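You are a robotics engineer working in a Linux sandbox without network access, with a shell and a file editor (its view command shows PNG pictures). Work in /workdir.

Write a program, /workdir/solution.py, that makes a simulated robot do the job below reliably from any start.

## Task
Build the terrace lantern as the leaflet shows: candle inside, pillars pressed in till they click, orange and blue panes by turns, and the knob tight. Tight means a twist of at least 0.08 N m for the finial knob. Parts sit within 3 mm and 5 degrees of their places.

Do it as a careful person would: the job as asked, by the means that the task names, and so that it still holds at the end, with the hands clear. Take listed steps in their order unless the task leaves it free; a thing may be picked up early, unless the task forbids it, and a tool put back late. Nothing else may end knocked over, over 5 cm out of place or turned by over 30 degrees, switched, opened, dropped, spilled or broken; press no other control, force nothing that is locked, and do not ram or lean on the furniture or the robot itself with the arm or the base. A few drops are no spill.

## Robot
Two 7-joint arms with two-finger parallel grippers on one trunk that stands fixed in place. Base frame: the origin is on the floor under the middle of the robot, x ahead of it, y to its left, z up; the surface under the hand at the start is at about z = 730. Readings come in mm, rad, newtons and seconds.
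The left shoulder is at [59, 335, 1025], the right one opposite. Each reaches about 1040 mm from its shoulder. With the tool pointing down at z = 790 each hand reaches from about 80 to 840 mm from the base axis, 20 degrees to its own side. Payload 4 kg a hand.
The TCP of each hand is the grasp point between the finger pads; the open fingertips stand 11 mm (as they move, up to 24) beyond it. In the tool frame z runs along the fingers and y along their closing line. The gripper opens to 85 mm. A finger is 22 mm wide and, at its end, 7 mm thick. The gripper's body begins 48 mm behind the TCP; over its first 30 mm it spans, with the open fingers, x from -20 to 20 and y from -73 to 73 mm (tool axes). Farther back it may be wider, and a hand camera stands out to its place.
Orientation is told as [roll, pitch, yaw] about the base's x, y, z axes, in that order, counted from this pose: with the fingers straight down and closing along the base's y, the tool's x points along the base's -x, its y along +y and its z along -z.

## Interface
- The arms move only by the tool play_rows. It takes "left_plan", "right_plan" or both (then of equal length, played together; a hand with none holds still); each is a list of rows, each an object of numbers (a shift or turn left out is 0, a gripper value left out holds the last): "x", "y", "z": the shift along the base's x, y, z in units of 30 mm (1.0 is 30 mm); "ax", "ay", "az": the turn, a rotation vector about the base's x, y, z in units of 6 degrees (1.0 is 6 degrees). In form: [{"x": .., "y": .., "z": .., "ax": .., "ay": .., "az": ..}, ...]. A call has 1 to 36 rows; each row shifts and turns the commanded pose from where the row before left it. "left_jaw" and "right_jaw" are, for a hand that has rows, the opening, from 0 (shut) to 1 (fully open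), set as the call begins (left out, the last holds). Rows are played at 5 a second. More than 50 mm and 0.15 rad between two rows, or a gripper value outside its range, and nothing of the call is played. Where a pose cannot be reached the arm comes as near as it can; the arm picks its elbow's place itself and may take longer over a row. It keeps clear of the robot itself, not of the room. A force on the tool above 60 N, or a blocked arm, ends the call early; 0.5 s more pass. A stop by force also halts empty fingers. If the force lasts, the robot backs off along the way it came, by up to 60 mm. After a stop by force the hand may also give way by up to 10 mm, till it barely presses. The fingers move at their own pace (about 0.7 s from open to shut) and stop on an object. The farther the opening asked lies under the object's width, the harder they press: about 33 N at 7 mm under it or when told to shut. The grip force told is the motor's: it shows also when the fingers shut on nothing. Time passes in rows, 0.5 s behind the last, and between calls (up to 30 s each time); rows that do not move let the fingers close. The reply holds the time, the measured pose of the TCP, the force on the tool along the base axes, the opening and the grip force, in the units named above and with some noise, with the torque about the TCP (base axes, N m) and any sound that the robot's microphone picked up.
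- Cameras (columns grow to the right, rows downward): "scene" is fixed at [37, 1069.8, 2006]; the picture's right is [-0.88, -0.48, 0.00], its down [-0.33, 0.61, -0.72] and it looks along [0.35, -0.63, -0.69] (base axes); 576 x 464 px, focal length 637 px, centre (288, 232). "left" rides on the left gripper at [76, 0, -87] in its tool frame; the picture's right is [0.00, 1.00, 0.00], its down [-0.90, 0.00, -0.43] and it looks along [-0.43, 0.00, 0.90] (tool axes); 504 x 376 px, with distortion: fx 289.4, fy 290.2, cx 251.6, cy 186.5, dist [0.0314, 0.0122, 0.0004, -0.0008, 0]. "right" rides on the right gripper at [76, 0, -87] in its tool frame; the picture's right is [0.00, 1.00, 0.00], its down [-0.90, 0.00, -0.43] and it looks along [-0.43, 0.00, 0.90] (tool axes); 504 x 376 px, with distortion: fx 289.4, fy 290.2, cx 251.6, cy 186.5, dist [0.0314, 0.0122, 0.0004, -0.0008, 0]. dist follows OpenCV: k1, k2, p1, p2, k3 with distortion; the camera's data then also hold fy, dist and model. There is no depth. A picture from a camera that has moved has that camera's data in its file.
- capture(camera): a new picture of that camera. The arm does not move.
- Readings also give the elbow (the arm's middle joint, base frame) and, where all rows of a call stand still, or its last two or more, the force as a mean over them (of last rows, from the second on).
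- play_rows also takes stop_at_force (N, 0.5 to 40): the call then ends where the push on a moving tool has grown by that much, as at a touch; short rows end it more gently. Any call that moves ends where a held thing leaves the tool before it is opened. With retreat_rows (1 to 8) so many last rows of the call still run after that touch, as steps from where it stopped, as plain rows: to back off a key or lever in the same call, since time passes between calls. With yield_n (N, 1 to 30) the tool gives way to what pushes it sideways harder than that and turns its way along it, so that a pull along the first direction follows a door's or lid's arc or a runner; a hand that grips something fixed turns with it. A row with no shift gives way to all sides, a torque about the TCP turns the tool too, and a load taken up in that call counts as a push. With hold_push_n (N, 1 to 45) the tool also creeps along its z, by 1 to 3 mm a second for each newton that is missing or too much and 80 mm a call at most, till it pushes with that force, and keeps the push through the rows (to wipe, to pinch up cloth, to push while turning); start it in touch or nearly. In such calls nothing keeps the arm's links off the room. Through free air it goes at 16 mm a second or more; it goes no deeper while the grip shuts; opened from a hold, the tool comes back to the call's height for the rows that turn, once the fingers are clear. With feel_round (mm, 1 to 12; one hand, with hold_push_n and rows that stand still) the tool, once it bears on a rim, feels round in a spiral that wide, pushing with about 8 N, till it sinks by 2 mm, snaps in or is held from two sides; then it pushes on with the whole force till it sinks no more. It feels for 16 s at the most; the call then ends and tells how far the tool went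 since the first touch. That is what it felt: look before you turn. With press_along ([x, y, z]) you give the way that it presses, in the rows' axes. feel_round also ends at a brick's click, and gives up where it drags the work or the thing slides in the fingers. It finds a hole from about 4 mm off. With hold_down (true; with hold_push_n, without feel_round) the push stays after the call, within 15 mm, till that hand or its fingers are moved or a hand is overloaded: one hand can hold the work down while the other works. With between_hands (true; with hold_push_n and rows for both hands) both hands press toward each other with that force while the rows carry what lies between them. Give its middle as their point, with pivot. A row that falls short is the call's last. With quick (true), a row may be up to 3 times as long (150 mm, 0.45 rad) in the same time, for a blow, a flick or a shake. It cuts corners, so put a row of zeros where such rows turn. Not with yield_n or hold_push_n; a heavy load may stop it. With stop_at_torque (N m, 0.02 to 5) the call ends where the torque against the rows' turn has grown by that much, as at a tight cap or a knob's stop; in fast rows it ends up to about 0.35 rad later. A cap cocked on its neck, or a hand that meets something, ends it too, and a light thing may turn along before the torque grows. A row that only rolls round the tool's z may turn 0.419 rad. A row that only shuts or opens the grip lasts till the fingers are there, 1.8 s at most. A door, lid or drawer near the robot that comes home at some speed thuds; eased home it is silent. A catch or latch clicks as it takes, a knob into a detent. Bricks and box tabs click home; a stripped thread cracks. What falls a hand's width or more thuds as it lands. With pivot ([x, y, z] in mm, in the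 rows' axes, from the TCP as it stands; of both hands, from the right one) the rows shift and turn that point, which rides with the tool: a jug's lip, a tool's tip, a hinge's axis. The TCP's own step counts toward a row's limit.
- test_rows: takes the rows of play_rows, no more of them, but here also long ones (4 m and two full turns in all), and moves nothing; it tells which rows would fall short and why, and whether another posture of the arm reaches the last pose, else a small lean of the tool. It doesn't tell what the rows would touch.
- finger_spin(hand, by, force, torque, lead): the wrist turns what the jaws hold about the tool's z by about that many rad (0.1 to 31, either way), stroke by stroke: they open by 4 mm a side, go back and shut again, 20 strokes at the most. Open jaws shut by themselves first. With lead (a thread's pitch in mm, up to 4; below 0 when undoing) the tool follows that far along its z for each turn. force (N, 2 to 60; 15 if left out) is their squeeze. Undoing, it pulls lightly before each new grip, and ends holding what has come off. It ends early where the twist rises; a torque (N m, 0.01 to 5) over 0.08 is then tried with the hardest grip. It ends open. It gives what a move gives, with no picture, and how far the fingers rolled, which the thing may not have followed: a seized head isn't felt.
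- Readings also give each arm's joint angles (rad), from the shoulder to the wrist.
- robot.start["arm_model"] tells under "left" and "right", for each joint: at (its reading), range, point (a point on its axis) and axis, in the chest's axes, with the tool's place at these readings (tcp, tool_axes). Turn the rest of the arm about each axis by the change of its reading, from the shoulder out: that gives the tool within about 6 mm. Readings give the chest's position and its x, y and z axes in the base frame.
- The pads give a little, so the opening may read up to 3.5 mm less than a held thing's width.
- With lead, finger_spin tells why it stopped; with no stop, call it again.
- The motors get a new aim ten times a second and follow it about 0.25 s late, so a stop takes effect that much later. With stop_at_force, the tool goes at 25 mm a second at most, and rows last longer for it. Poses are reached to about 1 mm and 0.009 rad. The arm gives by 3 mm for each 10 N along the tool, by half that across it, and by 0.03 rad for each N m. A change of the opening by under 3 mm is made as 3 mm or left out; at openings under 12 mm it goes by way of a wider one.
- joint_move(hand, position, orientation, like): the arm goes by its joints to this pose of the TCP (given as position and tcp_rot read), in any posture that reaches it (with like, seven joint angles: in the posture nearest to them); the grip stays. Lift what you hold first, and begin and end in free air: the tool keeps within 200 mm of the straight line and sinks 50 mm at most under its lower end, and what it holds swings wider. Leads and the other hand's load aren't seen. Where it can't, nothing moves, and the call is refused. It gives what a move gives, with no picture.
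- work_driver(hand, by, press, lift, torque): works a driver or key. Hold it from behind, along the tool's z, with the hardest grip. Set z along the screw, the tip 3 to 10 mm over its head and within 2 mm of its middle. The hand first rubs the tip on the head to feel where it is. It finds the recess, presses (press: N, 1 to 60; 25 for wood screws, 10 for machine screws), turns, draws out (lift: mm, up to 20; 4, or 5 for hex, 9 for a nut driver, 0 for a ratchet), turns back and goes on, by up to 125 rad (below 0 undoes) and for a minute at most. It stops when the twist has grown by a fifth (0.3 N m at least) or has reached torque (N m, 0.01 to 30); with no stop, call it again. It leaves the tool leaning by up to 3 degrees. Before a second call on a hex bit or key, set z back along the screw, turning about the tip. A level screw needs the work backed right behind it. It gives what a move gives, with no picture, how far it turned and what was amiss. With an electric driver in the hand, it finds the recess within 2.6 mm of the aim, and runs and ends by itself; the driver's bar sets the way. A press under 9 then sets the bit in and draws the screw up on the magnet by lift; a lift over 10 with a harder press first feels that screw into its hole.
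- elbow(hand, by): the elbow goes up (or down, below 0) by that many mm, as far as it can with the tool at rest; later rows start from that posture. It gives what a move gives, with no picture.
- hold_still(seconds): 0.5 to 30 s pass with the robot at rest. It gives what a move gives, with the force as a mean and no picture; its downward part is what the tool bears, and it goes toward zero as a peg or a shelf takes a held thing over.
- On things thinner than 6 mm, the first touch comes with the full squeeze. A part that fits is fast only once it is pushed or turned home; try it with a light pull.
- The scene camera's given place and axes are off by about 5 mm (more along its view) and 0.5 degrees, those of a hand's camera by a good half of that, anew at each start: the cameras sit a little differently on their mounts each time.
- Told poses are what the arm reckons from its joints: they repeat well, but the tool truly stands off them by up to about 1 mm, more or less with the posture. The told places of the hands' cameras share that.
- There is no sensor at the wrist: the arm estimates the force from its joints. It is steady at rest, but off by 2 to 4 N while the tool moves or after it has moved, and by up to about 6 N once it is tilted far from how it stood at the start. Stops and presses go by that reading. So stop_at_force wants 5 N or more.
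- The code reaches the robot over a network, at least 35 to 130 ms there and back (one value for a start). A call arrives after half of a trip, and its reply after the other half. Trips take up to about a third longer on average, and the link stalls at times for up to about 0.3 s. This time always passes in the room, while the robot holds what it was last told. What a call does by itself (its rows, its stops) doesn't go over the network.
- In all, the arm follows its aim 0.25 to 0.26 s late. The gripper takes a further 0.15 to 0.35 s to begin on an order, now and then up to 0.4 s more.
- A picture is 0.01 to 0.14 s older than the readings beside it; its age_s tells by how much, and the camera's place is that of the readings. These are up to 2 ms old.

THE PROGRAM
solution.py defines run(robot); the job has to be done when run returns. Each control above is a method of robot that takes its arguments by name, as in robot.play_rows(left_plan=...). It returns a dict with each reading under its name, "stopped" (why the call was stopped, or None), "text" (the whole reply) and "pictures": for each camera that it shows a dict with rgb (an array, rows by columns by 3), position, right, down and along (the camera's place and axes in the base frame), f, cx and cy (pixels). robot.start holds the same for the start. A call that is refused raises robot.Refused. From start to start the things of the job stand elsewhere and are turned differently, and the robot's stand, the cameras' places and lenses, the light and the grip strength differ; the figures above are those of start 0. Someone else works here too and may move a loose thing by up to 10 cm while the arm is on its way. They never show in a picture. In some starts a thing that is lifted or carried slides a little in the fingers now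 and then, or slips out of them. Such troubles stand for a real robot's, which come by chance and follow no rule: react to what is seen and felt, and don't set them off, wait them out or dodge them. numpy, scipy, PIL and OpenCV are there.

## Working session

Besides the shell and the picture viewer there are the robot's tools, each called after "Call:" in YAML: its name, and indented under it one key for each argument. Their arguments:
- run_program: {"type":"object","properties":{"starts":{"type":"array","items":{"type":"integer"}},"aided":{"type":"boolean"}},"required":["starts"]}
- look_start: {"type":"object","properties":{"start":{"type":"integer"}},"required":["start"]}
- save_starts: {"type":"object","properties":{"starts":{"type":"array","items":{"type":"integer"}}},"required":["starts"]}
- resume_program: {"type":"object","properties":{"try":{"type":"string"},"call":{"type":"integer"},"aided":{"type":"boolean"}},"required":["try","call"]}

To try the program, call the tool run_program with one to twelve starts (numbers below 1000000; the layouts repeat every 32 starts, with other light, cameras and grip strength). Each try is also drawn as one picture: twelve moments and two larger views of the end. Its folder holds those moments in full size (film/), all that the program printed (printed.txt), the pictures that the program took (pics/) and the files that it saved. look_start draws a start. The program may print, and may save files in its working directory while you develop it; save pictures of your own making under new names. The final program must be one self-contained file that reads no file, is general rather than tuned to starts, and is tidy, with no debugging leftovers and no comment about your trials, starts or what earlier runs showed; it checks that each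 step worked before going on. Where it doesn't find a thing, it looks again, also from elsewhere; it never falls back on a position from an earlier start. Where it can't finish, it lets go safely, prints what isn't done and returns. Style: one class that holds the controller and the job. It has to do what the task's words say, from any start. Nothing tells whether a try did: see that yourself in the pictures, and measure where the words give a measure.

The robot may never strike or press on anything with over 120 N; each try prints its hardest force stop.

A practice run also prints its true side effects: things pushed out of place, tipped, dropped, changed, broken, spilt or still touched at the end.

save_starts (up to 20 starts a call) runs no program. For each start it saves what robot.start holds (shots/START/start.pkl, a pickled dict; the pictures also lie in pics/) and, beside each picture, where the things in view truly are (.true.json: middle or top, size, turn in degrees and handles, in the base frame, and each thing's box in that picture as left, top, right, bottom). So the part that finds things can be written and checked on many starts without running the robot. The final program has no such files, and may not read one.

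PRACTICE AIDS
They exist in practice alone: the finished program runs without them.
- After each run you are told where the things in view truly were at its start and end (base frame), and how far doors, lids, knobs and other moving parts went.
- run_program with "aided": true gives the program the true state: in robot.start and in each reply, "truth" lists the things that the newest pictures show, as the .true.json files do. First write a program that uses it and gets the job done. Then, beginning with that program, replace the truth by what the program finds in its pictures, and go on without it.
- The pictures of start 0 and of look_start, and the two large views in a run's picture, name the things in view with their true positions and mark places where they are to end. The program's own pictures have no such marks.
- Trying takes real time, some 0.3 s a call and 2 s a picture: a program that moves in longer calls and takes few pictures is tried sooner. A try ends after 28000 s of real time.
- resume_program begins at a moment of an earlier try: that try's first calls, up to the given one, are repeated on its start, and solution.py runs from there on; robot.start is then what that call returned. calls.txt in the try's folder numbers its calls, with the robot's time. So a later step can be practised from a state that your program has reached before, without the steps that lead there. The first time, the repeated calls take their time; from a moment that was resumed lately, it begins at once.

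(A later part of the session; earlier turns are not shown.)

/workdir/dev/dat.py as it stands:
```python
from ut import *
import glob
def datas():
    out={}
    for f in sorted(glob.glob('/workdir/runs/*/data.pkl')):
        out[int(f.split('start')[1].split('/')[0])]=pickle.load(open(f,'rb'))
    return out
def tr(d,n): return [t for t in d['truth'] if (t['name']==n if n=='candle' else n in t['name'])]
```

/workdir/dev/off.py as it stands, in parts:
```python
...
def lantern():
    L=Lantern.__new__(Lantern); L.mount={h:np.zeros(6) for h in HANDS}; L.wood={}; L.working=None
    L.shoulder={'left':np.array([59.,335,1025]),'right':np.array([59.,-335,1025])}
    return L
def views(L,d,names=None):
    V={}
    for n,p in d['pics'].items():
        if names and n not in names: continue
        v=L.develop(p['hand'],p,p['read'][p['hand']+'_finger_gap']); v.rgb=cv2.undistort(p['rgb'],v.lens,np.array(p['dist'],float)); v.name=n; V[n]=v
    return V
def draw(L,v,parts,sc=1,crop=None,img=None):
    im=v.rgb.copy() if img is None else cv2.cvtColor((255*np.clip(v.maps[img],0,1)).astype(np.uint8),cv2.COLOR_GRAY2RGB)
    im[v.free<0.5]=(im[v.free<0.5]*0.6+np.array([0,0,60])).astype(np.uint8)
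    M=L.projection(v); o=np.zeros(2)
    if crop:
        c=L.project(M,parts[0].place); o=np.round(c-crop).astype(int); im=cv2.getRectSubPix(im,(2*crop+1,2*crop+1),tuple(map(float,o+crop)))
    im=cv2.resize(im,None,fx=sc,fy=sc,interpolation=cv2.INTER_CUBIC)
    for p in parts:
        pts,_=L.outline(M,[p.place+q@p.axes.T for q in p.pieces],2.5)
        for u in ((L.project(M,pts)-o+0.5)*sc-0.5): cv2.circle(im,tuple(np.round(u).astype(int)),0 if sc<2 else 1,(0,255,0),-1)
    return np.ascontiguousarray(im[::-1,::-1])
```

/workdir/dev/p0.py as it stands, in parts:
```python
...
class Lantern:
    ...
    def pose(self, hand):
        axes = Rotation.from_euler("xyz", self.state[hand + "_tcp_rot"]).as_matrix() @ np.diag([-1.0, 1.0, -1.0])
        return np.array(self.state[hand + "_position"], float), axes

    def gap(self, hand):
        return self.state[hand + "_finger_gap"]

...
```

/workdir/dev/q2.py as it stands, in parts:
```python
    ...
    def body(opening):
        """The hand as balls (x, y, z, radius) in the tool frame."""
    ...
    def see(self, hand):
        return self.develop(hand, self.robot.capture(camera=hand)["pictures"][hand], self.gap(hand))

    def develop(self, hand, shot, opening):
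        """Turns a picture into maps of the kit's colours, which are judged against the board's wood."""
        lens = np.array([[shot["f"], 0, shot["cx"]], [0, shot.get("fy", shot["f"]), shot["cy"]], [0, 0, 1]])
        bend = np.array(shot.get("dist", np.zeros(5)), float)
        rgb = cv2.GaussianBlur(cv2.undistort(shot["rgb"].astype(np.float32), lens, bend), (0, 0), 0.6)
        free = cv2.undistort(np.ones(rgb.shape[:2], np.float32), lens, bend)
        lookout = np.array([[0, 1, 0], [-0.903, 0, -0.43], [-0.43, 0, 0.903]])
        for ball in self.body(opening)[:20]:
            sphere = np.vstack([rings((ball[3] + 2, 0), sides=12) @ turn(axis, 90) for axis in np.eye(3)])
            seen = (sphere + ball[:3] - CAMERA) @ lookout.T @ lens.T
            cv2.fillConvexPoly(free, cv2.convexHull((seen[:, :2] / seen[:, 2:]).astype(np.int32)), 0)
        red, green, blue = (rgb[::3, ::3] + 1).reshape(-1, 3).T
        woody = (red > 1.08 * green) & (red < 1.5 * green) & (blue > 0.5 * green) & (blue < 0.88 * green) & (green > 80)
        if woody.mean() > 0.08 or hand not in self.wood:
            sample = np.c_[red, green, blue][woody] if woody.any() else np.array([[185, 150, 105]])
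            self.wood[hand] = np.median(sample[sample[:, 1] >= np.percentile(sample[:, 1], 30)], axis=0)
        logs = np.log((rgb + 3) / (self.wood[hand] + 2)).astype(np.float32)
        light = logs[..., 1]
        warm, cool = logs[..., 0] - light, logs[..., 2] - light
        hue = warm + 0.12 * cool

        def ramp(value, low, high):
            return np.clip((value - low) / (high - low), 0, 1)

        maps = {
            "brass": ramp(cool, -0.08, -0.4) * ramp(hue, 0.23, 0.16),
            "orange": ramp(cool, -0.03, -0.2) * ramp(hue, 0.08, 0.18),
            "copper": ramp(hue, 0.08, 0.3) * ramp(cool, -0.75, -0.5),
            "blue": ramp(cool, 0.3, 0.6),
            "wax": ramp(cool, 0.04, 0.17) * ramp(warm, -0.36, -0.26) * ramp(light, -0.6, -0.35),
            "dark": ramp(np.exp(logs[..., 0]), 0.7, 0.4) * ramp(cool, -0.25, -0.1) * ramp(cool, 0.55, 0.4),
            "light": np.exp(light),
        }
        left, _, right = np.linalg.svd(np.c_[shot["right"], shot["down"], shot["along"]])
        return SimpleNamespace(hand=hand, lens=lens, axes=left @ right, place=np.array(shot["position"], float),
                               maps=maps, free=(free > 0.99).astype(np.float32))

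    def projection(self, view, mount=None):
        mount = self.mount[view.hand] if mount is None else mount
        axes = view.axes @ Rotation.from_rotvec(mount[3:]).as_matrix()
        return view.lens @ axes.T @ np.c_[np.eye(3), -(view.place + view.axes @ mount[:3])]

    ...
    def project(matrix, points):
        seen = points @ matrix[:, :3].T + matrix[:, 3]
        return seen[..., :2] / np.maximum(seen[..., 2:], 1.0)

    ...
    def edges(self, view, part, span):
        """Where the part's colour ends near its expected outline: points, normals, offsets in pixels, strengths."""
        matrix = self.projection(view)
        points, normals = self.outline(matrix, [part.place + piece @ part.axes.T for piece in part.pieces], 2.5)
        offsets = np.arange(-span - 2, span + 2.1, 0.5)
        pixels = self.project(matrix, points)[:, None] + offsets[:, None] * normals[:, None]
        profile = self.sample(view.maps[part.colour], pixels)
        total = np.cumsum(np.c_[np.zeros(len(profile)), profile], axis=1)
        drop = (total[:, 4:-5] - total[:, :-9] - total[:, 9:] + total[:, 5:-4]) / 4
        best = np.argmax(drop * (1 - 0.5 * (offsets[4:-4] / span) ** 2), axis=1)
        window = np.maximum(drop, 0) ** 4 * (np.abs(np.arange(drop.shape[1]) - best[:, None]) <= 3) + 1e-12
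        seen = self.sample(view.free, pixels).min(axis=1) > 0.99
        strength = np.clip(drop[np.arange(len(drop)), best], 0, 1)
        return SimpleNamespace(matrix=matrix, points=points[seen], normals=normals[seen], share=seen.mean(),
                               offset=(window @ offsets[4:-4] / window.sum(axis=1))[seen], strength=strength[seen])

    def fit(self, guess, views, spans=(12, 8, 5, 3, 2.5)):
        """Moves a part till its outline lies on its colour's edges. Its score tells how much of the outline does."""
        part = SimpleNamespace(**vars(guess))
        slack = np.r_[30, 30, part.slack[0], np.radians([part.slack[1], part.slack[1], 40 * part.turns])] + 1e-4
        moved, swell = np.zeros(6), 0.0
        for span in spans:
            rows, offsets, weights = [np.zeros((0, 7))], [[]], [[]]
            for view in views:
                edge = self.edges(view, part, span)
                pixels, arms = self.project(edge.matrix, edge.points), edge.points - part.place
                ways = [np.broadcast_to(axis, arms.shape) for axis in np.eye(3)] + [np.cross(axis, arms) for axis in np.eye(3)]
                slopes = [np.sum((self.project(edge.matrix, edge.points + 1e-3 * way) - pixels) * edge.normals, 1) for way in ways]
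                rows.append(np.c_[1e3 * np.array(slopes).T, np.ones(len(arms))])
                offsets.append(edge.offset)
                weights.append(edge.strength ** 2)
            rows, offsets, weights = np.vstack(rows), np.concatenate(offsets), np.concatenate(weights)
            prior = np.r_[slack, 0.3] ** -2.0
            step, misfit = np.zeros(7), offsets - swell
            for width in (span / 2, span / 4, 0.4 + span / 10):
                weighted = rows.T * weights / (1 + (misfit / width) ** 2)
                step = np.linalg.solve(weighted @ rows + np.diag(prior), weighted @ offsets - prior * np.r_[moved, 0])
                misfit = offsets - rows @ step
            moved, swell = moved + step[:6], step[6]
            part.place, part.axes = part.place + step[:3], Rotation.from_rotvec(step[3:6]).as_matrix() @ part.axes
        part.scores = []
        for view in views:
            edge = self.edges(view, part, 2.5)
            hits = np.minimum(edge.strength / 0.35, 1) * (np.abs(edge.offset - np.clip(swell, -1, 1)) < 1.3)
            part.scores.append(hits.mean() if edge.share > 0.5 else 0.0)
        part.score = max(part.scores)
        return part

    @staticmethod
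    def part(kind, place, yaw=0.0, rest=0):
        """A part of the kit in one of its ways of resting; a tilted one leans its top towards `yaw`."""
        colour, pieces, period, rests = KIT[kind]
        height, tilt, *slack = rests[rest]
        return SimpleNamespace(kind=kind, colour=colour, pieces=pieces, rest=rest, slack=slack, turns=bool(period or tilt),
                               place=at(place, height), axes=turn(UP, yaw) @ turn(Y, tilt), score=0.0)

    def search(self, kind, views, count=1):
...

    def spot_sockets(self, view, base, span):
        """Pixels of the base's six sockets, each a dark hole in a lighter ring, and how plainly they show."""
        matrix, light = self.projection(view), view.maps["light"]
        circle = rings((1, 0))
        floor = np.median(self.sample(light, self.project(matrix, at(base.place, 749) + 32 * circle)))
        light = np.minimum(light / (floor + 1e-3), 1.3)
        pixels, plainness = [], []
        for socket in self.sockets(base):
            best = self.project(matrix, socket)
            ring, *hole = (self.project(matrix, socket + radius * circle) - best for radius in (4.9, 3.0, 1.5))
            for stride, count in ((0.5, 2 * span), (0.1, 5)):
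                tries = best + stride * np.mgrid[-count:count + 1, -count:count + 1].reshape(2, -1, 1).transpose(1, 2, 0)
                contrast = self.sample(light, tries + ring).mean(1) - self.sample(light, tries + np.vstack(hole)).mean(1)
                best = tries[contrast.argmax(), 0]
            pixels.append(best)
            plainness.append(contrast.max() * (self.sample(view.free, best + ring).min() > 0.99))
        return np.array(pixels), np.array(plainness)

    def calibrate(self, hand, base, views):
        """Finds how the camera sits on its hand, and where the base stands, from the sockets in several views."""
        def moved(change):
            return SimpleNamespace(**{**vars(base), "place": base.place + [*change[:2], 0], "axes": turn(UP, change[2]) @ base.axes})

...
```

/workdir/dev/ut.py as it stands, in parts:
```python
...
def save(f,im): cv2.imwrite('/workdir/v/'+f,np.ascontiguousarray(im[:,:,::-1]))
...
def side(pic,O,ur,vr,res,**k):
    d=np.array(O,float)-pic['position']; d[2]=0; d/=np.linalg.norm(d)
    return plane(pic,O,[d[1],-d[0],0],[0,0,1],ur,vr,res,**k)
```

View /workdir/v/a.png

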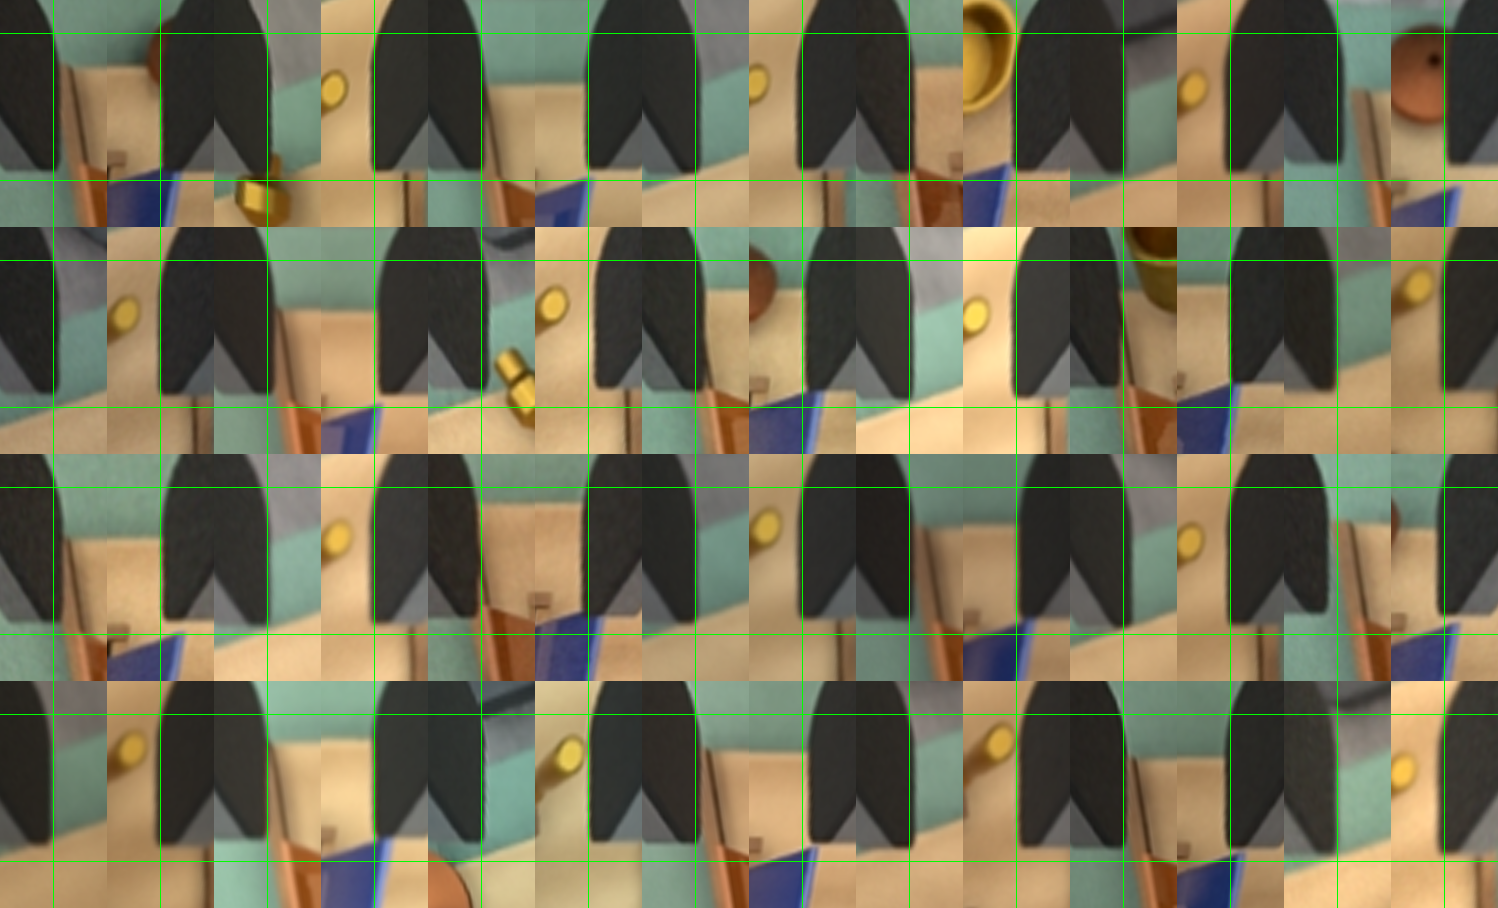

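```bash
cd /workdir/dev; cat > q0.py <<'E'
"""Builds the terrace lantern in the leaflet's order: cup, candle, pillars, panes, roof, cowl, knob.

Lengths are in mm, angles in degrees, places in the robot's base frame.
"""
from copy import copy
from itertools import product
from types import SimpleNamespace

import cv2
import numpy as np
from scipy.ndimage import map_coordinates
from scipy.optimize import least_squares
from scipy.spatial import ConvexHull, cKDTree
from scipy.spatial.transform import Rotation

HANDS = ("left", "right")
X, Y, UP = np.eye(3)
STILL = np.zeros(6)
BOARD = 745.0                           # height of the work board's top
RING, APOTHEM, RIM = 58.0, 50.2, 765.0  # the base: radius of its sockets and of its slots, height of their rim
CAMERA = np.array([76.0, 0.0, -87.0])   # the hand camera in the tool frame
UPPER_ARM, FOREARM, WRIST = 421.0, 314.0, 309.5


def turn(axis, degrees):
    return Rotation.from_rotvec(np.radians(degrees) * axis).as_matrix()


def heading(degrees):
    return np.array([np.cos(np.radians(degrees)), np.sin(np.radians(degrees)), 0.0])


def bearing(vector):
    return np.degrees(np.arctan2(vector[1], vector[0]))


def wrap(degrees, period=360):
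    return (degrees + period / 2) % period - period / 2


def at(point, z):
    return np.array([point[0], point[1], z], float)


def apart(one, other):
    return np.hypot(one[0] - other[0], one[1] - other[1])


def frame(yaw, tilt):
    """Axes whose z is tilted towards `yaw` and whose y is level."""
    ahead, (cos, sin, _) = heading(yaw), heading(tilt)
    return np.array([cos * ahead - sin * UP, heading(yaw + 90), sin * ahead + cos * UP]).T


def tool(yaw, lean):
    """Tool axes with the fingers leaning towards `yaw` and the camera on that side."""
    return frame(yaw, -lean) * [1, -1, -1]


def rings(*levels, sides=24):
    """Corners of a convex body made of (radius, height) rings round the z axis."""
    return np.array([radius * heading(360 * (k + 0.5) / sides) + z * UP for radius, z in levels for k in range(sides)])


def slab(x, y, z):
    return np.array(list(product((-x, x), (-y, y), (-z, z))), float)


PILLAR, PANE = rings((4.4, -39), (4.8, 51.5), sides=12), slab(1.5, 23, 52)
PILLAR_SEATS = [x * X + y * Y for x in (-30, 30) for y in (-60, 0, 60)]
PANE_SEATS = [x * X for x in range(-95, 96, 38)]

# The kit: colour, convex pieces about the middle, period of the turn about z (0 if round), and the ways
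# in which a part may rest, as (height of the middle, tilt, slack in height, slack in tilt).
KIT = {
    "base": ("dark", [rings((69, -10), (69, -6), (63, 10), sides=6)], 60, [(755, 0, 0, 0)]),
    "pillar rack": ("brass", [PILLAR + seat for seat in PILLAR_SEATS], 180, [(799.5, 0, 0, 0)]),
    "pane rack": ("glass", [PANE + seat for seat in PANE_SEATS], 180, [(797, 0, 0, 0)]),
    "cup": ("brass", [rings((20, -11), (20, 11))], 0, [(756, 0, 0, 0), (750.5, 38, 1.5, 6)]),
    "candle": ("wax", [rings((15, -25), (15, 25))], 0, [(770, 0, 0, 0)]),
    "pillar": ("brass", [PILLAR], 0, [(799.5, 0, 0, 0)]),
    "orange pane": ("orange", [PANE], 180, [(797, 0, 0, 0)]),
    "blue pane": ("blue", [PANE], 180, [(797, 0, 0, 0)]),
    "roof": ("dark", [rings((69.3, -41), (69.3, -32.5), (16, 2), sides=6), rings((14, 2), (14, 22.5))], 60,
             [(786, 0, 0, 0)]),
    "cowl": ("copper", [rings((22, -4.5), (22, -1), (6.5, 4.5))], 0, [(749.5, 0, 0, 0), (746, 35, 2, 7)]),
    "knob": ("brass", [rings((7, -6.2), (12, -2.2), (12, 8.2), (3, 16.2)), rings((6.8, -16.2), (6.8, -6.2))], 0,
             [(757, 90, 0, 0)]),
}


def model(kind, place, yaw=0.0, rest=0):
    """A part of the kit in one of its ways of resting; a tilted one leans its top towards `yaw`."""
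    colour, pieces, period, rests = KIT[kind]
    height, tilt, lift, lean = rests[rest]
    return SimpleNamespace(kind=kind, colour=colour, pieces=pieces, period=period, place=at(place, height), yaw=yaw,
                           tilt=tilt, slack=np.array([30, 30, lift, 40 * bool(period or tilt), lean]), score=0.0)


def altered(part, **changes):
    return SimpleNamespace(**{**vars(part), **changes})


def placed(part, points):
    return part.place + points @ frame(part.yaw, part.tilt).T


class Trouble(Exception):
    """A step that did not work."""


class Lantern:
    def __init__(self, robot):
        self.robot = robot
        self.state = robot.start
        self.aim = {hand: self.pose(hand) for hand in HANDS}
        arms = self.state["arm_model"]
        self.shoulder = {hand: np.add(self.state["chest position"], arms[hand]["point"][1]) for hand in HANDS}
        self.roll_sign = {hand: np.sign(np.dot(arms[hand]["axis"][6], arms[hand]["tool_axes"][2])) for hand in HANDS}
        self.mount = {hand: np.zeros(6) for hand in HANDS}
        self.wood = {}
        self.hand = "left"
E
python - <<'E'
s=open('/workdir/dev/q2.py').read()
s=s.replace("[part.place + piece @ part.axes.T for piece in part.pieces]","[placed(part, piece) for piece in part.pieces]")
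a=s.index("    def fit("); b=s.index("    def spot_sockets")
s=s[:a]+'''    def fit(self, guess, views, spans=(12, 8, 5, 3, 2.5)):
        """Moves a part till its outline lies on its colour's edges. Its score tells how much of the outline does."""
        part, moved, swell = copy(guess), np.zeros(5), 0.0
        prior = (np.r_[part.slack, 0.3] + 1e-4) ** -2.0
        for span in spans:
            rows, offsets, weights = [], [], []
            for view in views:
                edge = self.edges(view, part, span)
                pixels, arms = self.project(edge.matrix, edge.points), np.radians(edge.points - part.place)
                ways = X, Y, UP, np.cross(UP, arms), np.cross(heading(part.yaw + 90), arms)
                shifts = [(self.project(edge.matrix, edge.points + 1e-3 * way) - pixels) * 1e3 for way in ways]
                rows.append(np.c_[np.sum(shifts * edge.normals[None], axis=2).T, np.ones(len(arms))])
                offsets.append(edge.offset)
                weights.append(edge.strength ** 2)
            rows, offsets, weights = np.vstack(rows), np.concatenate(offsets), np.concatenate(weights)
            misfit = offsets - swell
            for width in (span / 2, span / 4, 0.4 + span / 10):
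                weighted = rows.T * weights / (1 + (misfit / width) ** 2)
                step = np.linalg.solve(weighted @ rows + np.diag(prior), weighted @ offsets - prior * np.r_[moved, 0])
                misfit = offsets - rows @ step
            moved, swell = moved + step[:5], step[5]
            part.place, part.yaw, part.tilt = guess.place + moved[:3], guess.yaw + moved[3], guess.tilt + moved[4]
        scores = []
        for view in views:
            edge = self.edges(view, part, 2.5)
            hits = np.minimum(edge.strength / 0.35, 1) * (np.abs(edge.offset - np.clip(swell, -1, 1)) < 1.3)
            scores += [hits.mean()] if edge.share > 0.4 else []
        part.score = np.mean(sorted(scores)[-2:]) if scores else 0.0
        part.swell = swell
        return part

    def search(self, kind, views, taken=()):
        """The places at which a kind of part shows in these views, best first, but for those inside parts taken."""
        colour, pieces, period, rests = KIT[kind]
        corner, cell, size = np.array([440.0, -480.0]), 3.0, (190, 350)
        layers = [(np.dstack([view.maps[colour] * view.free, view.free]), self.projection(view)) for view in views]
        probes = np.vstack([piece.mean(0) + share * (piece - piece.mean(0))[np.linspace(0, len(piece) - 1, count, dtype=int)]
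                            for piece in pieces for share, count in ((0.75, 4 + 8 // len(pieces)), (0.3, 2))])
        width = np.ptp(np.vstack(pieces)[:, 1])
        found = []
        for rest, (_, tilt, *_) in enumerate(rests):
            yaws = [180] if 0 < tilt < 90 else range(0, 360, 30) if tilt else range(0, period or 1, 10)
            covers = []
            for yaw in yaws:
                total = np.zeros((*size[::-1], 2), np.float32)
                for point, (layer, matrix) in product(placed(model(kind, corner, yaw, rest), probes), layers):
                    grid = np.c_[np.r_[cell * X, 0], np.r_[cell * Y, 0], np.r_[point, 1]]
                    total += cv2.warpPerspective(layer, matrix @ grid, size, flags=cv2.INTER_LINEAR | cv2.WARP_INVERSE_MAP)
                cover = total[..., 0] / (total[..., 1] + len(probes) / 4)
                covers.append(cv2.GaussianBlur(cover, (0, 0), 0.8) - cv2.GaussianBlur(cover, (0, 0), 0.7 * width / cell))
            cover, best_yaw = np.max(covers, axis=0), np.argmax(covers, axis=0)
            for _ in range(10 if width < 50 else 4):
                _, peak, _, (column, row) = cv2.minMaxLoc(cover)
                cv2.circle(cover, (column, row), int(max(18, 0.6 * width) / cell), 0, -1)
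                for yaw in yaws[best_yaw[row, column]] + np.array([0, 180] if tilt == 90 else [0]):
                    if peak > 0.1:
                        found.append(self.fit(model(kind, corner + cell * np.array([column, row]), yaw, rest), views))
        found = [part for part in found if part.score > 0.5 and all(apart(part.place, other.place) > 20 for other in taken)]
        return sorted(found, key=lambda part: -part.score)

    @staticmethod
    def sockets(base):
        return np.array([at(base.place + RING * heading(base.yaw + 30 + 60 * k), RIM) for k in range(6)])

'''+s[b:]
s=s.replace('''return SimpleNamespace(**{**vars(base), "place": base.place + [*change[:2], 0], "axes": turn(UP, change[2]) @ base.axes})''','''return altered(base, place=base.place + at(change, 0), yaw=base.yaw + change[2])''')
s=s.replace('''        left, _, right = np''','''        maps["glass"] = np.maximum(maps["orange"], maps["blue"])
        left, _, right = np''')
s=s.replace('''ball[3] + 2, 0), sides=12''','''ball[3] + 3, 0), sides=12''')
open('/workdir/dev/q2.py','w').write(s)
s=open('/workdir/dev/off.py').read()
s=s.replace("[p.place+q@p.axes.T for q in p.pieces]","[placed(p,q) for q in p.pieces]")
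s+='''
def calib(s,d):
    L=lantern(); L.bases={}
    for h in HANDS:
        vs=list(views(L,d,[h+'_survey']+[h+'_cal%d'%i for i in range(6)]).values())[1:]
        L.bases[h]=L.calibrate(h,L.fit(model('base',d['origin']+[694,-10,0]),vs[:1]),vs)
    return L
'''
open('/workdir/dev/off.py','w').write(s)
E
cat > g6.py <<'E'
from off import *
import sys
D=datas()
for s,d in D.items():
    if len(sys.argv)>1 and str(s) not in sys.argv[1:]: continue
    L=calib(s,d); V=views(L,d,['first','left_survey','right_survey']); vs=list(V.values()); out=[]; allp=[]; o=d['origin']
    t0=time.time()
    for k in ('pillar rack','pane rack','roof','cup','candle','cowl','knob'):
        T=[t['centre'] for t in tr(d,k)] if 'rack' not in k else [o+([594,-205,799.5] if 'pil' in k else [589,185,797])]
        P=L.search(k,vs,allp+[L.bases['left']])
        if not P: out.append(k+' MISSING'); continue
        p=P[0]; allp.append(p); e=min([np.linalg.norm(p.place-t) for t in T],default=-1)
        nx=[q.score for q in P if apart(q.place,p.place)>20]
        out.append(f"{k[:4]}{'*' if 0<p.tilt<80 else ''} {e:.1f} {p.score:.2f}"+(f'({nx[0]:.2f})' if nx else '')+(f' y{p.yaw:.1f}' if 'rack' in k else ''))
    print(s,round(time.time()-t0,1),'; '.join(out))
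    if len(sys.argv)>1: save('a.png',grid([draw(L,v,allp,1) for v in vs],2))
E
python g6.py
```

```text
20 6.8 pill* 0.2 0.92 y-0.0; pane* 0.7 0.58(0.54) y90.2; roof 1.1 0.83; cup* 1.7 1.00; cand 1.1 0.92; cowl* 3.3 0.96; knob -1.0 0.97(0.57)
3 6.7 pill 0.7 0.89 y-0.1; pane 0.6 0.67(0.56) y90.1; roof* 0.6 0.97; cup 0.7 1.00; cand 1.0 0.95; cowl* 0.9 1.00(0.56); knob -1.0 1.00
100 6.9 pill 1.1 0.88 y-0.2; pane rack MISSING; roof* 1.3 0.82; cup* 1.9 0.99; cand 0.9 0.97; cowl* 2.0 0.92; knob -1.0 1.00
101 7.0 pill* 0.7 0.93 y0.2; pane 38.0 0.59(0.58) y90.0; roof 1.4 0.97; cup* 3.0 0.93; cand 1.9 0.92(0.58); cowl* 2.3 1.00; knob 1.4 1.00
102 7.0 pill* 0.9 0.90 y-0.0; pane 0.2 0.56(0.52) y90.0; roof 1.3 0.79; cup* 0.9 1.00; cand 0.9 0.99; cowl* 1.4 1.00; knob -1.0 0.99(0.53)
103 7.2 pill* 0.7 0.89 y-0.1; pane 0.5 0.60(0.57) y90.1; roof* 0.8 0.90; cup* 0.7 1.00; cand 1.1 0.92; cowl* 3.0 1.00; knob -1.0 1.00(0.62)
109 6.8 pill* 2.0 0.70 y-0.2; pane 1.6 0.54 y90.0; roof 0.3 0.81; cup* 2.2 1.00; cand 1.7 0.89; cowl* 2.3 1.00; knob 2.9 1.00(0.53)
110 6.9 pill* 0.5 0.88 y-0.2; pane 1.1 0.62(0.55) y90.0; roof* 1.6 0.96; cup 1.4 1.00; cand 1.4 0.89; cowl* 2.1 1.00; knob -1.0 0.98
115 6.8 pill 0.4 0.88 y-0.4; pane 1.5 0.59 y90.1; roof* 2.1 0.81; cup 0.6 1.00; cand 0.8 1.00; cowl 0.7 1.00; knob -1.0 0.98
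119 7.3 pill* 0.3 0.80 y-0.2; pane 0.5 0.63(0.56) y90.1; roof 1.3 0.97; cup* 1.1 1.00; cand 0.9 0.95; cowl 1.1 1.00(0.55); knob 2.1 0.86
122 7.1 pill 0.7 0.91 y0.1; pane 2.5 0.57(0.52) y90.5; roof* 0.3 0.91(0.56); cup* 1.6 1.00; cand 3.1 0.98; cowl* 2.0 1.00; knob -1.0 0.98
123 7.0 pill* 1.6 0.93 y0.2; pane rack MISSING; roof 1.5 0.91; cup* 0.3 1.00; cand 0.7 1.00; cowl 1.0 1.00(0.52); knob -1.0 0.94
125 7.0 pill* 1.2 0.88 y-0.0; pane 1.0 0.57(0.52) y90.0; roof 1.2 0.87; cup 1.0 1.00; cand 1.3 0.97; cowl* 2.1 1.00; knob 0.9 0.98
96 7.3 pill 1.2 0.93 y-0.0; pane 1.3 0.62(0.53) y89.8; roof* 1.0 0.86; cup 1.1 1.00; cand 1.2 0.95; cowl* 2.7 1.00; knob -1.0 1.00
```

```bash
cd /workdir/dev; cat > g7.py <<'E'
from off import *
D=datas(); ims=[]
for s in (100,123,101):
    d=D[s]; L=calib(s,d); V=views(L,d,['first','left_survey']); p=model('pane rack',d['origin']+[589,185,0],90)
    for v in V.values():
        a=draw(L,v,[p],2,crop=130)[130:390]; v0=v.rgb
        ims+=[a,draw(L,v,[p],2,crop=130,img='orange')[130:390],draw(L,v,[p],2,crop=130,img='blue')[130:390]]
save('a.png',grid(ims,3))
E
python g7.py
```

```text
(no output)
```

View /workdir/v/a.png

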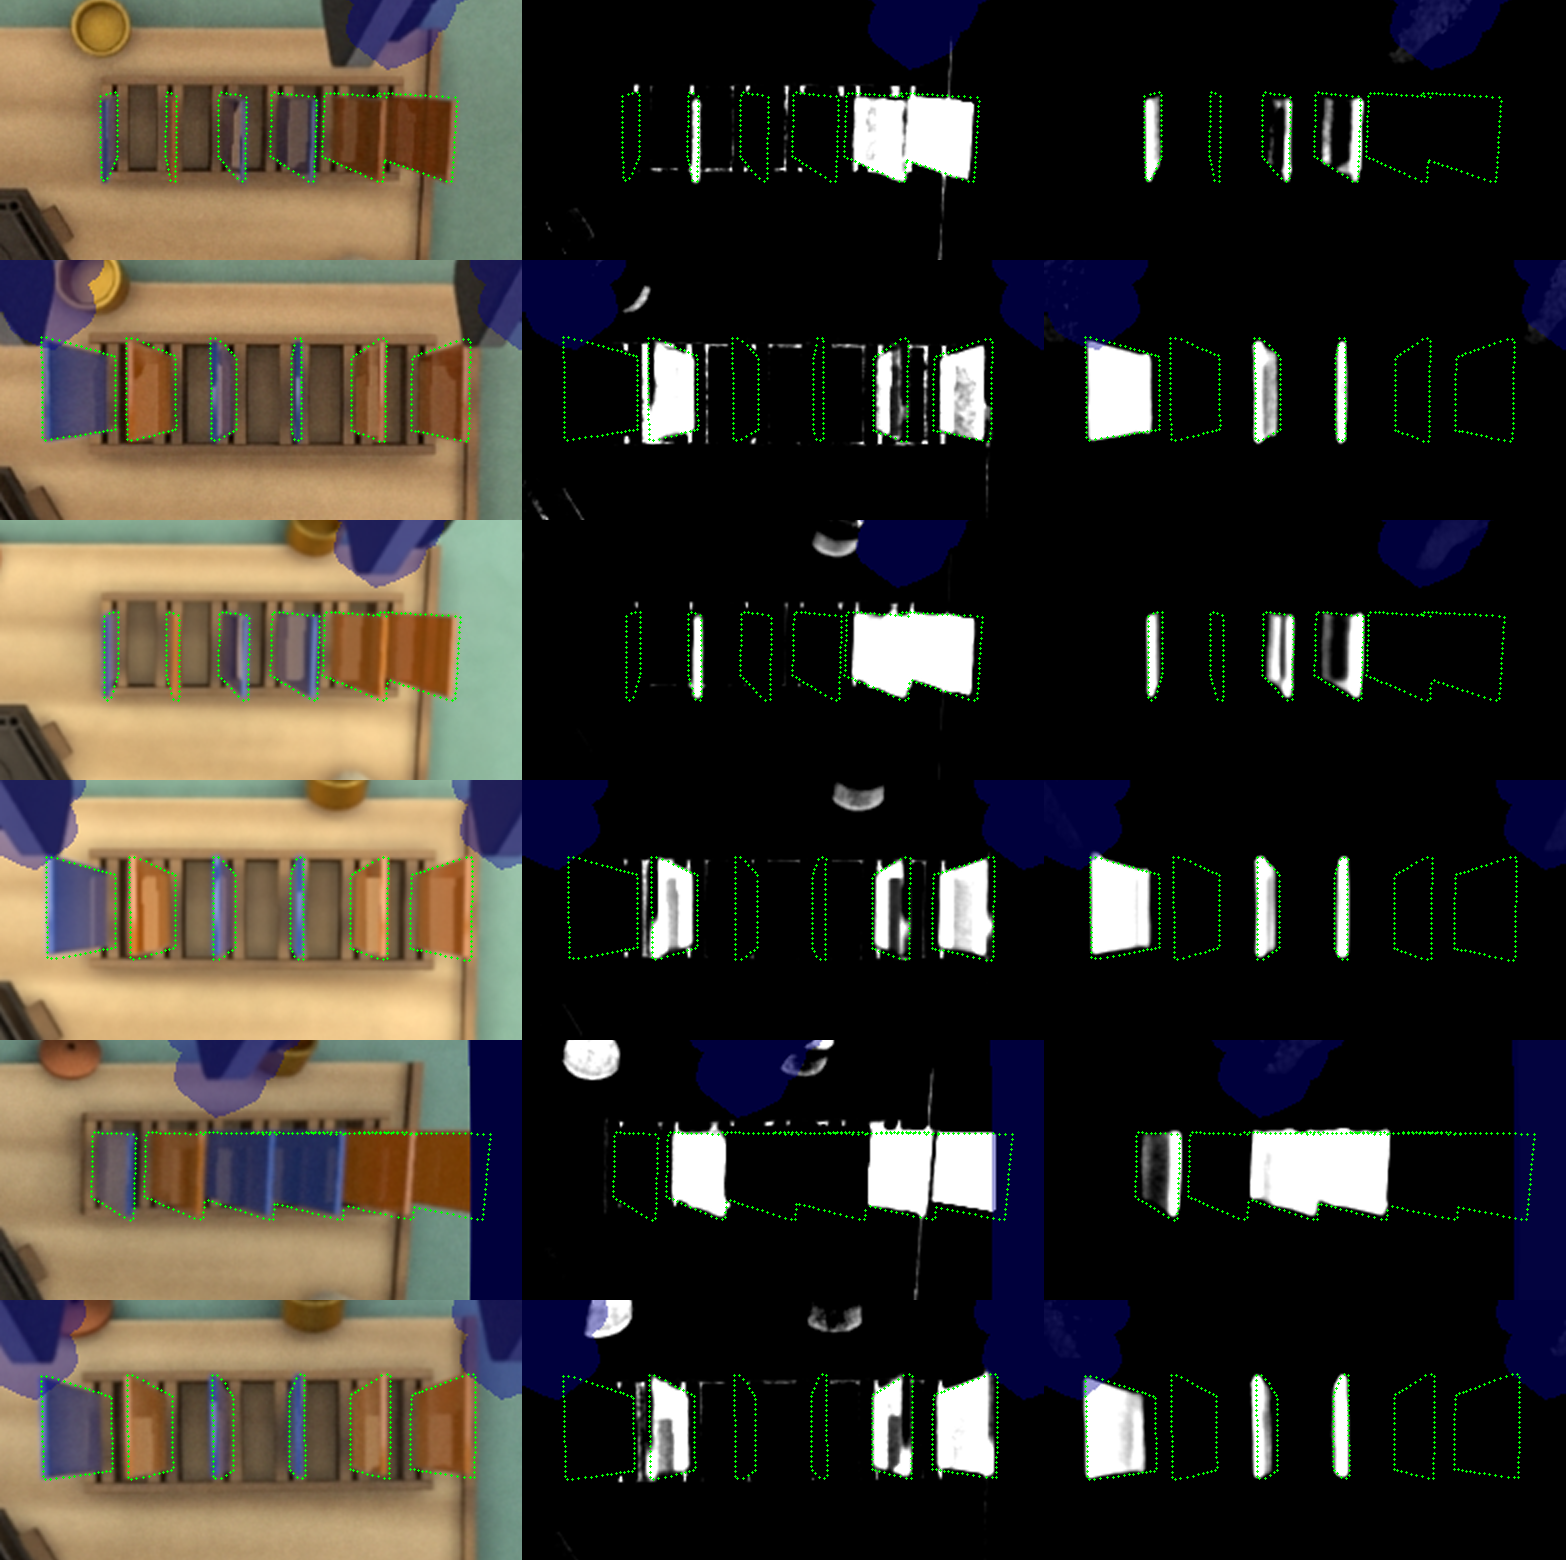

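```bash
cd /workdir/dev; python - <<'E'
s=open('q0.py').read()
s=s.replace("PILLAR, PANE = rings((4.4, -39), (4.8, 51.5), sides=12), slab(1.5, 23, 52)","PILLAR, PANE = rings((4.4, -34), (4.8, 51.5), sides=12), slab(1.5, 23, 42) + 10 * UP")
open('q0.py','w').write(s)
s=open('q2.py').read()
s=s.replace('"blue": ramp(cool, 0.3, 0.6),','"blue": np.maximum(ramp(cool, 0.3, 0.6), 0.7 * ramp(cool, 0.08, 0.25) * ramp(warm, -0.36, -0.26) * ramp(light, -1, -0.8)),')
s=s.replace('"orange": ramp(cool, -0.03, -0.2) * ramp(hue, 0.08, 0.18),','"orange": ramp(cool, 0, -0.15) * ramp(hue, 0.06, 0.16) * ramp(light, -1.3, -1),')
a=s.index("        lookout ="); b=s.index("        red, green, blue")
s=s[:a]+s[b:]
s=s.replace("def develop(self, hand, shot, opening):","def develop(self, hand, shot, pose, opening):").replace("[hand], self.gap(hand))","[hand], self.pose(hand), self.gap(hand))")
a=s.index("        return SimpleNamespace(hand=hand"); b=s.index("    def projection")
s=s[:a]+'''        view = SimpleNamespace(hand=hand, lens=lens, axes=left @ right, place=np.array(shot["position"], float), maps=maps)
        sphere = np.vstack([rings((1, 0), sides=12) @ turn(axis, 90) for axis in np.eye(3)])
        for *centre, radius in self.body(opening)[:20]:
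            pixels = self.project(self.projection(view), pose[0] + (centre + (radius + 2.5) * sphere) @ pose[1].T)
            cv2.fillConvexPoly(free, cv2.convexHull(pixels.astype(np.int32)), 0)
        view.free = (free > 0.99).astype(np.float32)
        return view

'''+s[b:]
s=s.replace("prior = (np.r_[part.slack, 0.3] + 1e-4) ** -2.0","prior = (np.r_[part.slack, 0.3] + 1e-6) ** -2.0")
s=s.replace("moved, swell = moved + step[:5], step[5]","moved, swell = moved + step[:5] * (part.slack > 0), step[5]")
open('q2.py','w').write(s)
s=open('off.py').read()
s=s.replace("v=L.develop(p['hand'],p,p['read']","v=L.develop(p['hand'],p,(np.array(p['read'][p['hand']+'_position']),Rot.from_euler('xyz',p['read'][p['hand']+'_tcp_rot']).as_matrix()@R0),p['read']")
open('off.py','w').write(s)
E
sed -i "s/\['first','left_survey','right_survey'\]/['left_survey','right_survey']/" g6.py; python g6.py
cat > g10.py <<'E'
from off import *
import sys
D=datas(); E={}; ims=[]
for s,d in D.items():
    L=calib(s,d); o=d['origin']; out=[]
    V=views(L,d,['roof','pillar0','pillar1','knob','cowl','cup','candle','pane5','pane2','pane1','left_survey','right_survey']); sv=[V['left_survey'],V['right_survey']]
    for n,k,c in (('roof','roof',None),('pillar0','pillar',[624,-145,799.5]),('pillar1','pillar',[564,-265,799.5]),('knob','knob',None),('cowl','cowl',None),('cup','cup',None),('candle','candle',None),('pane5','orange pane',[589,280,797]),('pane2','blue pane',[589,166,797]),('pane1','orange pane',[589,128,797])):
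        if c is None:
            g=L.search(k,sv,[L.bases['left']])[0]; T=tr(d,k); c=np.array(T[0]['centre']) if T else g.place
        else: c=o+c; g=model(k,c+[1,1,0],90*('pane' in k)); T=[]
        p=L.fit(g,[V[n]],(8,5,3,2.5)); e=p.place-c
        out.append(f"{n} {e[0]:.1f},{e[1]:.1f}"+(f",{e[2]:.1f} t{p.tilt:.0f}/{T[0]['tilt']}" if 0<p.tilt<80 else '')+(f" y{p.yaw:.0f}" if p.slack[3] else '')+f" s{p.score:.2f}")
        E.setdefault(n,[]).append(np.r_[e[:2],p.score,p.swell])
        if s in (101,109,123,100): ims.append(draw(L,V[n],[p],1,crop=125) if n=='roof' else draw(L,V[n],[p],2,crop=62)[:,:]); ims[-1]=cv2.resize(ims[-1],(250,250))
    print(s,'; '.join(out))
for n,e in E.items(): print(n,np.mean(e,0).round(2),np.std(e,0).round(2))
save('a.png',grid(ims,7))
E
python g10.py
```

```text
20 5.1 pill 0.6 0.86 y-0.1; pane 1.7 0.86(0.69) y90.0; roof 1.1 1.00; cup 1.7 1.00; cand 1.3 0.98; cowl* 3.0 0.92(0.56); knob -1.0 0.97
3 5.3 pill 0.7 0.86 y-0.2; pane 0.6 0.76(0.70) y90.1; roof 0.4 0.95; cup 0.6 1.00; cand 1.0 0.95; cowl 0.8 1.00(0.56); knob -1.0 0.96(0.52)
100 5.2 pill 0.7 0.84 y-0.0; pane 1.2 0.79(0.72) y89.9; roof 1.1 1.00; cup 1.5 1.00; cand 0.8 1.00; cowl* 2.0 0.96(0.61); knob -1.0 1.00(0.52)
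101 5.1 pill 0.7 0.88 y0.1; pane 1.9 0.77(0.68) y90.4; roof 1.3 1.00; cup* 2.4 1.00; cand 1.5 1.00; cowl* 3.3 0.96(0.51); knob 1.6 1.00
102 5.0 pill 0.9 0.86 y-0.0; pane 1.2 0.84(0.74) y89.9; roof 1.3 1.00; cup 1.1 1.00; cand 1.0 1.00; cowl 1.4 1.00(0.54); knob -1.0 0.99
103 4.9 pill 0.3 0.88 y-0.2; pane 0.7 0.77(0.70) y90.2; roof 0.9 1.00(0.54); cup 1.1 1.00; cand 1.1 0.95; cowl* 2.8 0.91(0.57); knob -1.0 0.97(0.51)
109 4.9 pill 0.4 0.85 y-0.1; pane 1.3 0.78(0.71) y90.3; roof 0.2 0.95; cup* 3.0 1.00; cand 1.9 0.98; cowl 2.0 0.90(0.68); knob 2.9 0.64
110 4.9 pill 0.7 0.85 y-0.2; pane 1.4 0.77(0.65) y90.3; roof 1.6 1.00; cup 1.4 1.00; cand 1.4 0.98; cowl* 1.9 1.00(0.60); knob -1.0 0.94(0.51)
115 4.8 pill 0.4 0.88 y-0.7; pane 0.7 0.82(0.70) y90.1; roof 2.1 1.00; cup 0.6 1.00; cand 0.9 1.00; cowl* 3.8 0.98(0.61); knob -1.0 0.97
119 4.9 pill 1.4 0.87 y-0.2; pane 1.1 0.75(0.68) y90.6; roof 1.6 1.00; cup* 1.1 1.00; cand 0.7 0.98; cowl 0.9 1.00(0.50); knob 2.7 0.94
122 4.8 pill 0.9 0.86 y-0.0; pane 1.5 0.77(0.66) y90.3; roof 0.8 0.99; cup 1.3 1.00; cand 2.6 0.95; cowl* 1.4 0.93(0.52); knob -1.0 1.00
123 4.9 pill 1.1 0.85 y-0.1; pane 0.5 0.74(0.68) y89.9; roof 1.4 1.00; cup* 0.3 0.98; cand 0.6 1.00; cowl 1.0 1.00(0.58); knob -1.0 0.94
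125 4.8 pill 0.8 0.86 y-0.1; pane 0.7 0.73(0.69) y90.3; roof 1.3 1.00; cup 0.9 1.00; cand 1.3 1.00; cowl* 2.2 1.00(0.71); knob 0.8 0.90(0.51)
96 4.7 pill 1.3 0.85 y-0.0; pane 1.0 0.85(0.71) y89.7; roof 1.1 1.00; cup 1.0 1.00; cand 0.9 0.98; cowl* 2.6 0.97; knob -1.0 0.97
20 roof 0.2,0.7 y14 s0.97; pillar0 0.5,0.5 s0.73; pillar1 0.8,0.5 s0.74; knob -0.5,1.2 y388 s1.00; cowl 0.8,-0.4,-2.3 t40/39 y181 s1.00; cup 0.8,-0.2 s0.98; candle 0.6,-0.5 s0.81; pane5 1.0,-0.5 y90 s0.92; pane2 0.8,-0.5 y90 s0.97; pane1 1.1,0.3 y90 s0.70
3 roof -0.3,0.4 y27 s0.93; pillar0 0.6,0.3 s0.67; pillar1 0.6,0.4 s0.71; knob -0.4,0.1 y8 s1.00; cowl 0.2,0.2 s1.00; cup 0.2,0.5 s1.00; candle 0.3,0.5 s0.80; pane5 0.6,0.1 y89 s0.92; pane2 0.6,-0.0 y89 s0.98; pane1 0.6,0.8 y90 s0.73
100 roof -9.0,-0.1 y1 s0.09; pillar0 1.6,0.5 s0.74; pillar1 1.7,0.2 s0.77; knob -1.5,0.4 y256 s0.98; cowl 1.4,0.7,-1.9 t32/31 y180 s1.00; cup 1.6,0.7 s0.89; candle 1.3,-0.4 s0.83; pane5 0.7,-0.4 y90 s0.85; pane2 1.2,-1.0 y89 s0.73; pane1 1.2,0.1 y90 s0.65
101 roof -0.3,-0.9 y19 s1.00; pillar0 0.4,-1.1 s0.80; pillar1 0.7,-0.9 s0.76; knob 0.2,-0.7 y-4 s1.00; cowl -0.5,-0.2,-0.9 t31/30 y179 s1.00; cup -0.8,-0.4,-2.5 t42/40 y180 s1.00; candle -0.7,-0.5 s0.84; pane5 -0.5,-0.4 y90 s0.84; pane2 -0.2,-0.2 y92 s0.73; pane1 -0.1,-0.2 y90 s0.74
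102 roof -0.6,-0.2 y34 s0.99; pillar0 -0.3,0.0 s0.75; pillar1 -0.1,-0.1 s0.74; knob 0.1,0.3 y343 s1.00; cowl -0.6,-0.5 s1.00; cup 0.3,-1.7 s0.87; candle -0.2,-1.4 s0.82; pane5 -0.3,-0.8 y90 s0.87; pane2 0.9,-1.8 y89 s0.88; pane1 -0.2,-0.0 y90 s0.72
103 roof -0.2,-0.7 y13 s1.00; pillar0 0.5,-0.6 s0.70; pillar1 0.8,-0.6 s0.71; knob 0.1,-1.3 y274 s1.00; cowl 1.1,-0.9,-3.0 t42/41 y180 s1.00; cup 0.1,-1.4 s1.00; candle -0.2,-1.2 s0.82; pane5 0.9,-1.3 y90 s0.91; pane2 0.4,-1.7 y88 s0.81; pane1 0.3,-0.2 y90 s0.73
109 roof -0.5,0.2 y-8 s0.98; pillar0 0.2,0.2 s0.71; pillar1 0.5,0.1 s0.89; knob -0.0,-0.2 y49 s1.00; cowl -2.0,0.6 s1.00; cup -2.3,1.0,-2.8 t41/40 y179 s1.00; candle -1.3,0.2 s0.75; pane5 -3.5,0.2 y89 s0.93; pane2 -1.4,0.5 y89 s0.97; pane1 -0.5,1.3 y90 s0.78
110 roof 0.2,-0.3 y46 s1.00; pillar0 1.0,-0.3 s0.73; pillar1 1.1,-0.4 s0.75; knob -0.3,0.1 y282 s0.98; cowl 0.6,-0.6,-1.9 t33/33 y181 s1.00; cup 0.2,-1.1 s1.00; candle 0.2,-1.0 s0.84; pane5 1.0,-1.0 y90 s0.89; pane2 0.8,-0.9 y90 s0.97; pane1 1.0,-0.5 y90 s0.71
115 roof -0.8,-0.6 y39 s1.00; pillar0 0.1,-0.5 s0.78; pillar1 0.2,-0.6 s0.75; knob -1.1,-0.7 y445 s0.91; cowl -1.1,-0.8,-1.4 t4/0 y178 s1.00; cup -0.7,1.0 s1.00; candle -0.2,1.0 s0.82; pane5 0.4,0.9 y90 s0.92; pane2 0.5,1.0 y90 s0.96; pane1 0.4,1.2 y90 s0.86
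119 roof 1.4,-0.1 y48 s1.00; pillar0 1.5,-0.1 s0.70; pillar1 1.4,0.1 s0.69; knob 1.9,0.8 y457 s0.99; cowl 0.2,-0.4 s1.00; cup 0.2,-0.6,-2.6 t34/34 y180 s1.00; candle 0.1,-0.0 s0.85; pane5 0.7,-0.8 y90 s0.92; pane2 0.3,-0.4 y90 s0.96; pane1 1.0,0.5 y90 s0.71
122 roof -1.1,-0.0 y16 s1.00; pillar0 -0.4,-0.1 s0.73; pillar1 -0.3,0.1 s0.79; knob -0.1,0.2 y23 s0.98; cowl -0.4,1.0,-2.1 t43/41 y180 s1.00; cup -1.2,0.8 s0.88; candle -1.1,0.7 s0.81; pane5 -0.6,0.5 y90 s0.90; pane2 -0.9,0.8 y90 s0.97; pane1 -0.8,1.6 y90 s0.92
123 roof -1.2,-0.2 y-0 s1.00; pillar0 -0.6,-0.5 s0.76; pillar1 -0.4,-0.4 s0.82; knob -0.6,-0.2 y239 s0.97; cowl -0.9,-0.6 s1.00; cup -0.2,-0.1,-2.9 t35/34 y180 s1.00; candle -1.0,-0.4 s0.82; pane5 -0.3,-0.4 y90 s0.89; pane2 -0.6,-0.1 y90 s0.90; pane1 -0.2,-0.0 y90 s0.73
125 roof 0.0,-0.5 y-0 s1.00; pillar0 0.5,-0.6 s0.70; pillar1 0.7,-0.5 s0.84; knob 0.5,-0.5 y199 s1.00; cowl -0.4,-0.7,-0.6 t4/0 y172 s1.00; cup -0.0,-0.3 s1.00; candle -0.5,-0.4 s0.78; pane5 -0.1,0.0 y90 s0.87; pane2 -0.5,-0.4 y90 s0.95; pane1 0.2,0.6 y90 s0.87
96 roof -0.2,1.1 y27 s1.00; pillar0 0.9,1.2 s0.83; pillar1 1.1,1.3 s0.81; knob -0.2,-0.1 y251 s0.92; cowl 1.4,0.2,-0.6 t28/28 y179 s1.00; cup 0.8,-0.1 s1.00; candle 1.2,0.1 s0.85; pane5 2.0,0.1 y90 s0.84; pane2 1.5,-0.1 y90 s0.97; pane1 1.1,0.8 y90 s0.74
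roof [-0.88 -0.08  0.93  0.52] [2.32 0.52 0.23 0.13]
pillar0 [ 0.47 -0.08  0.74  0.01] [0.63 0.57 0.04 0.04]
pillar1 [ 0.64 -0.05  0.77 -0.05] [0.61 0.54 0.05 0.05]
knob [-0.15 -0.04  0.98 -0.35] [0.77 0.61 0.03 0.1 ]
cowl [-0.02 -0.18  1.   -0.16] [0.97 0.59 0.   0.19]
cup [-0.07 -0.13  0.97 -0.37] [0.92 0.83 0.05 0.2 ]
candle [-0.12 -0.25  0.82  0.06] [0.77 0.68 0.03 0.07]
pane5 [ 0.15 -0.26  0.89  0.53] [1.23 0.59 0.03 0.16]
pane2 [ 0.25 -0.34  0.91  0.63] [0.81 0.79 0.09 0.14]
pane1 [0.37 0.44 0.76 0.24] [0.63 0.61 0.07 0.07]
```

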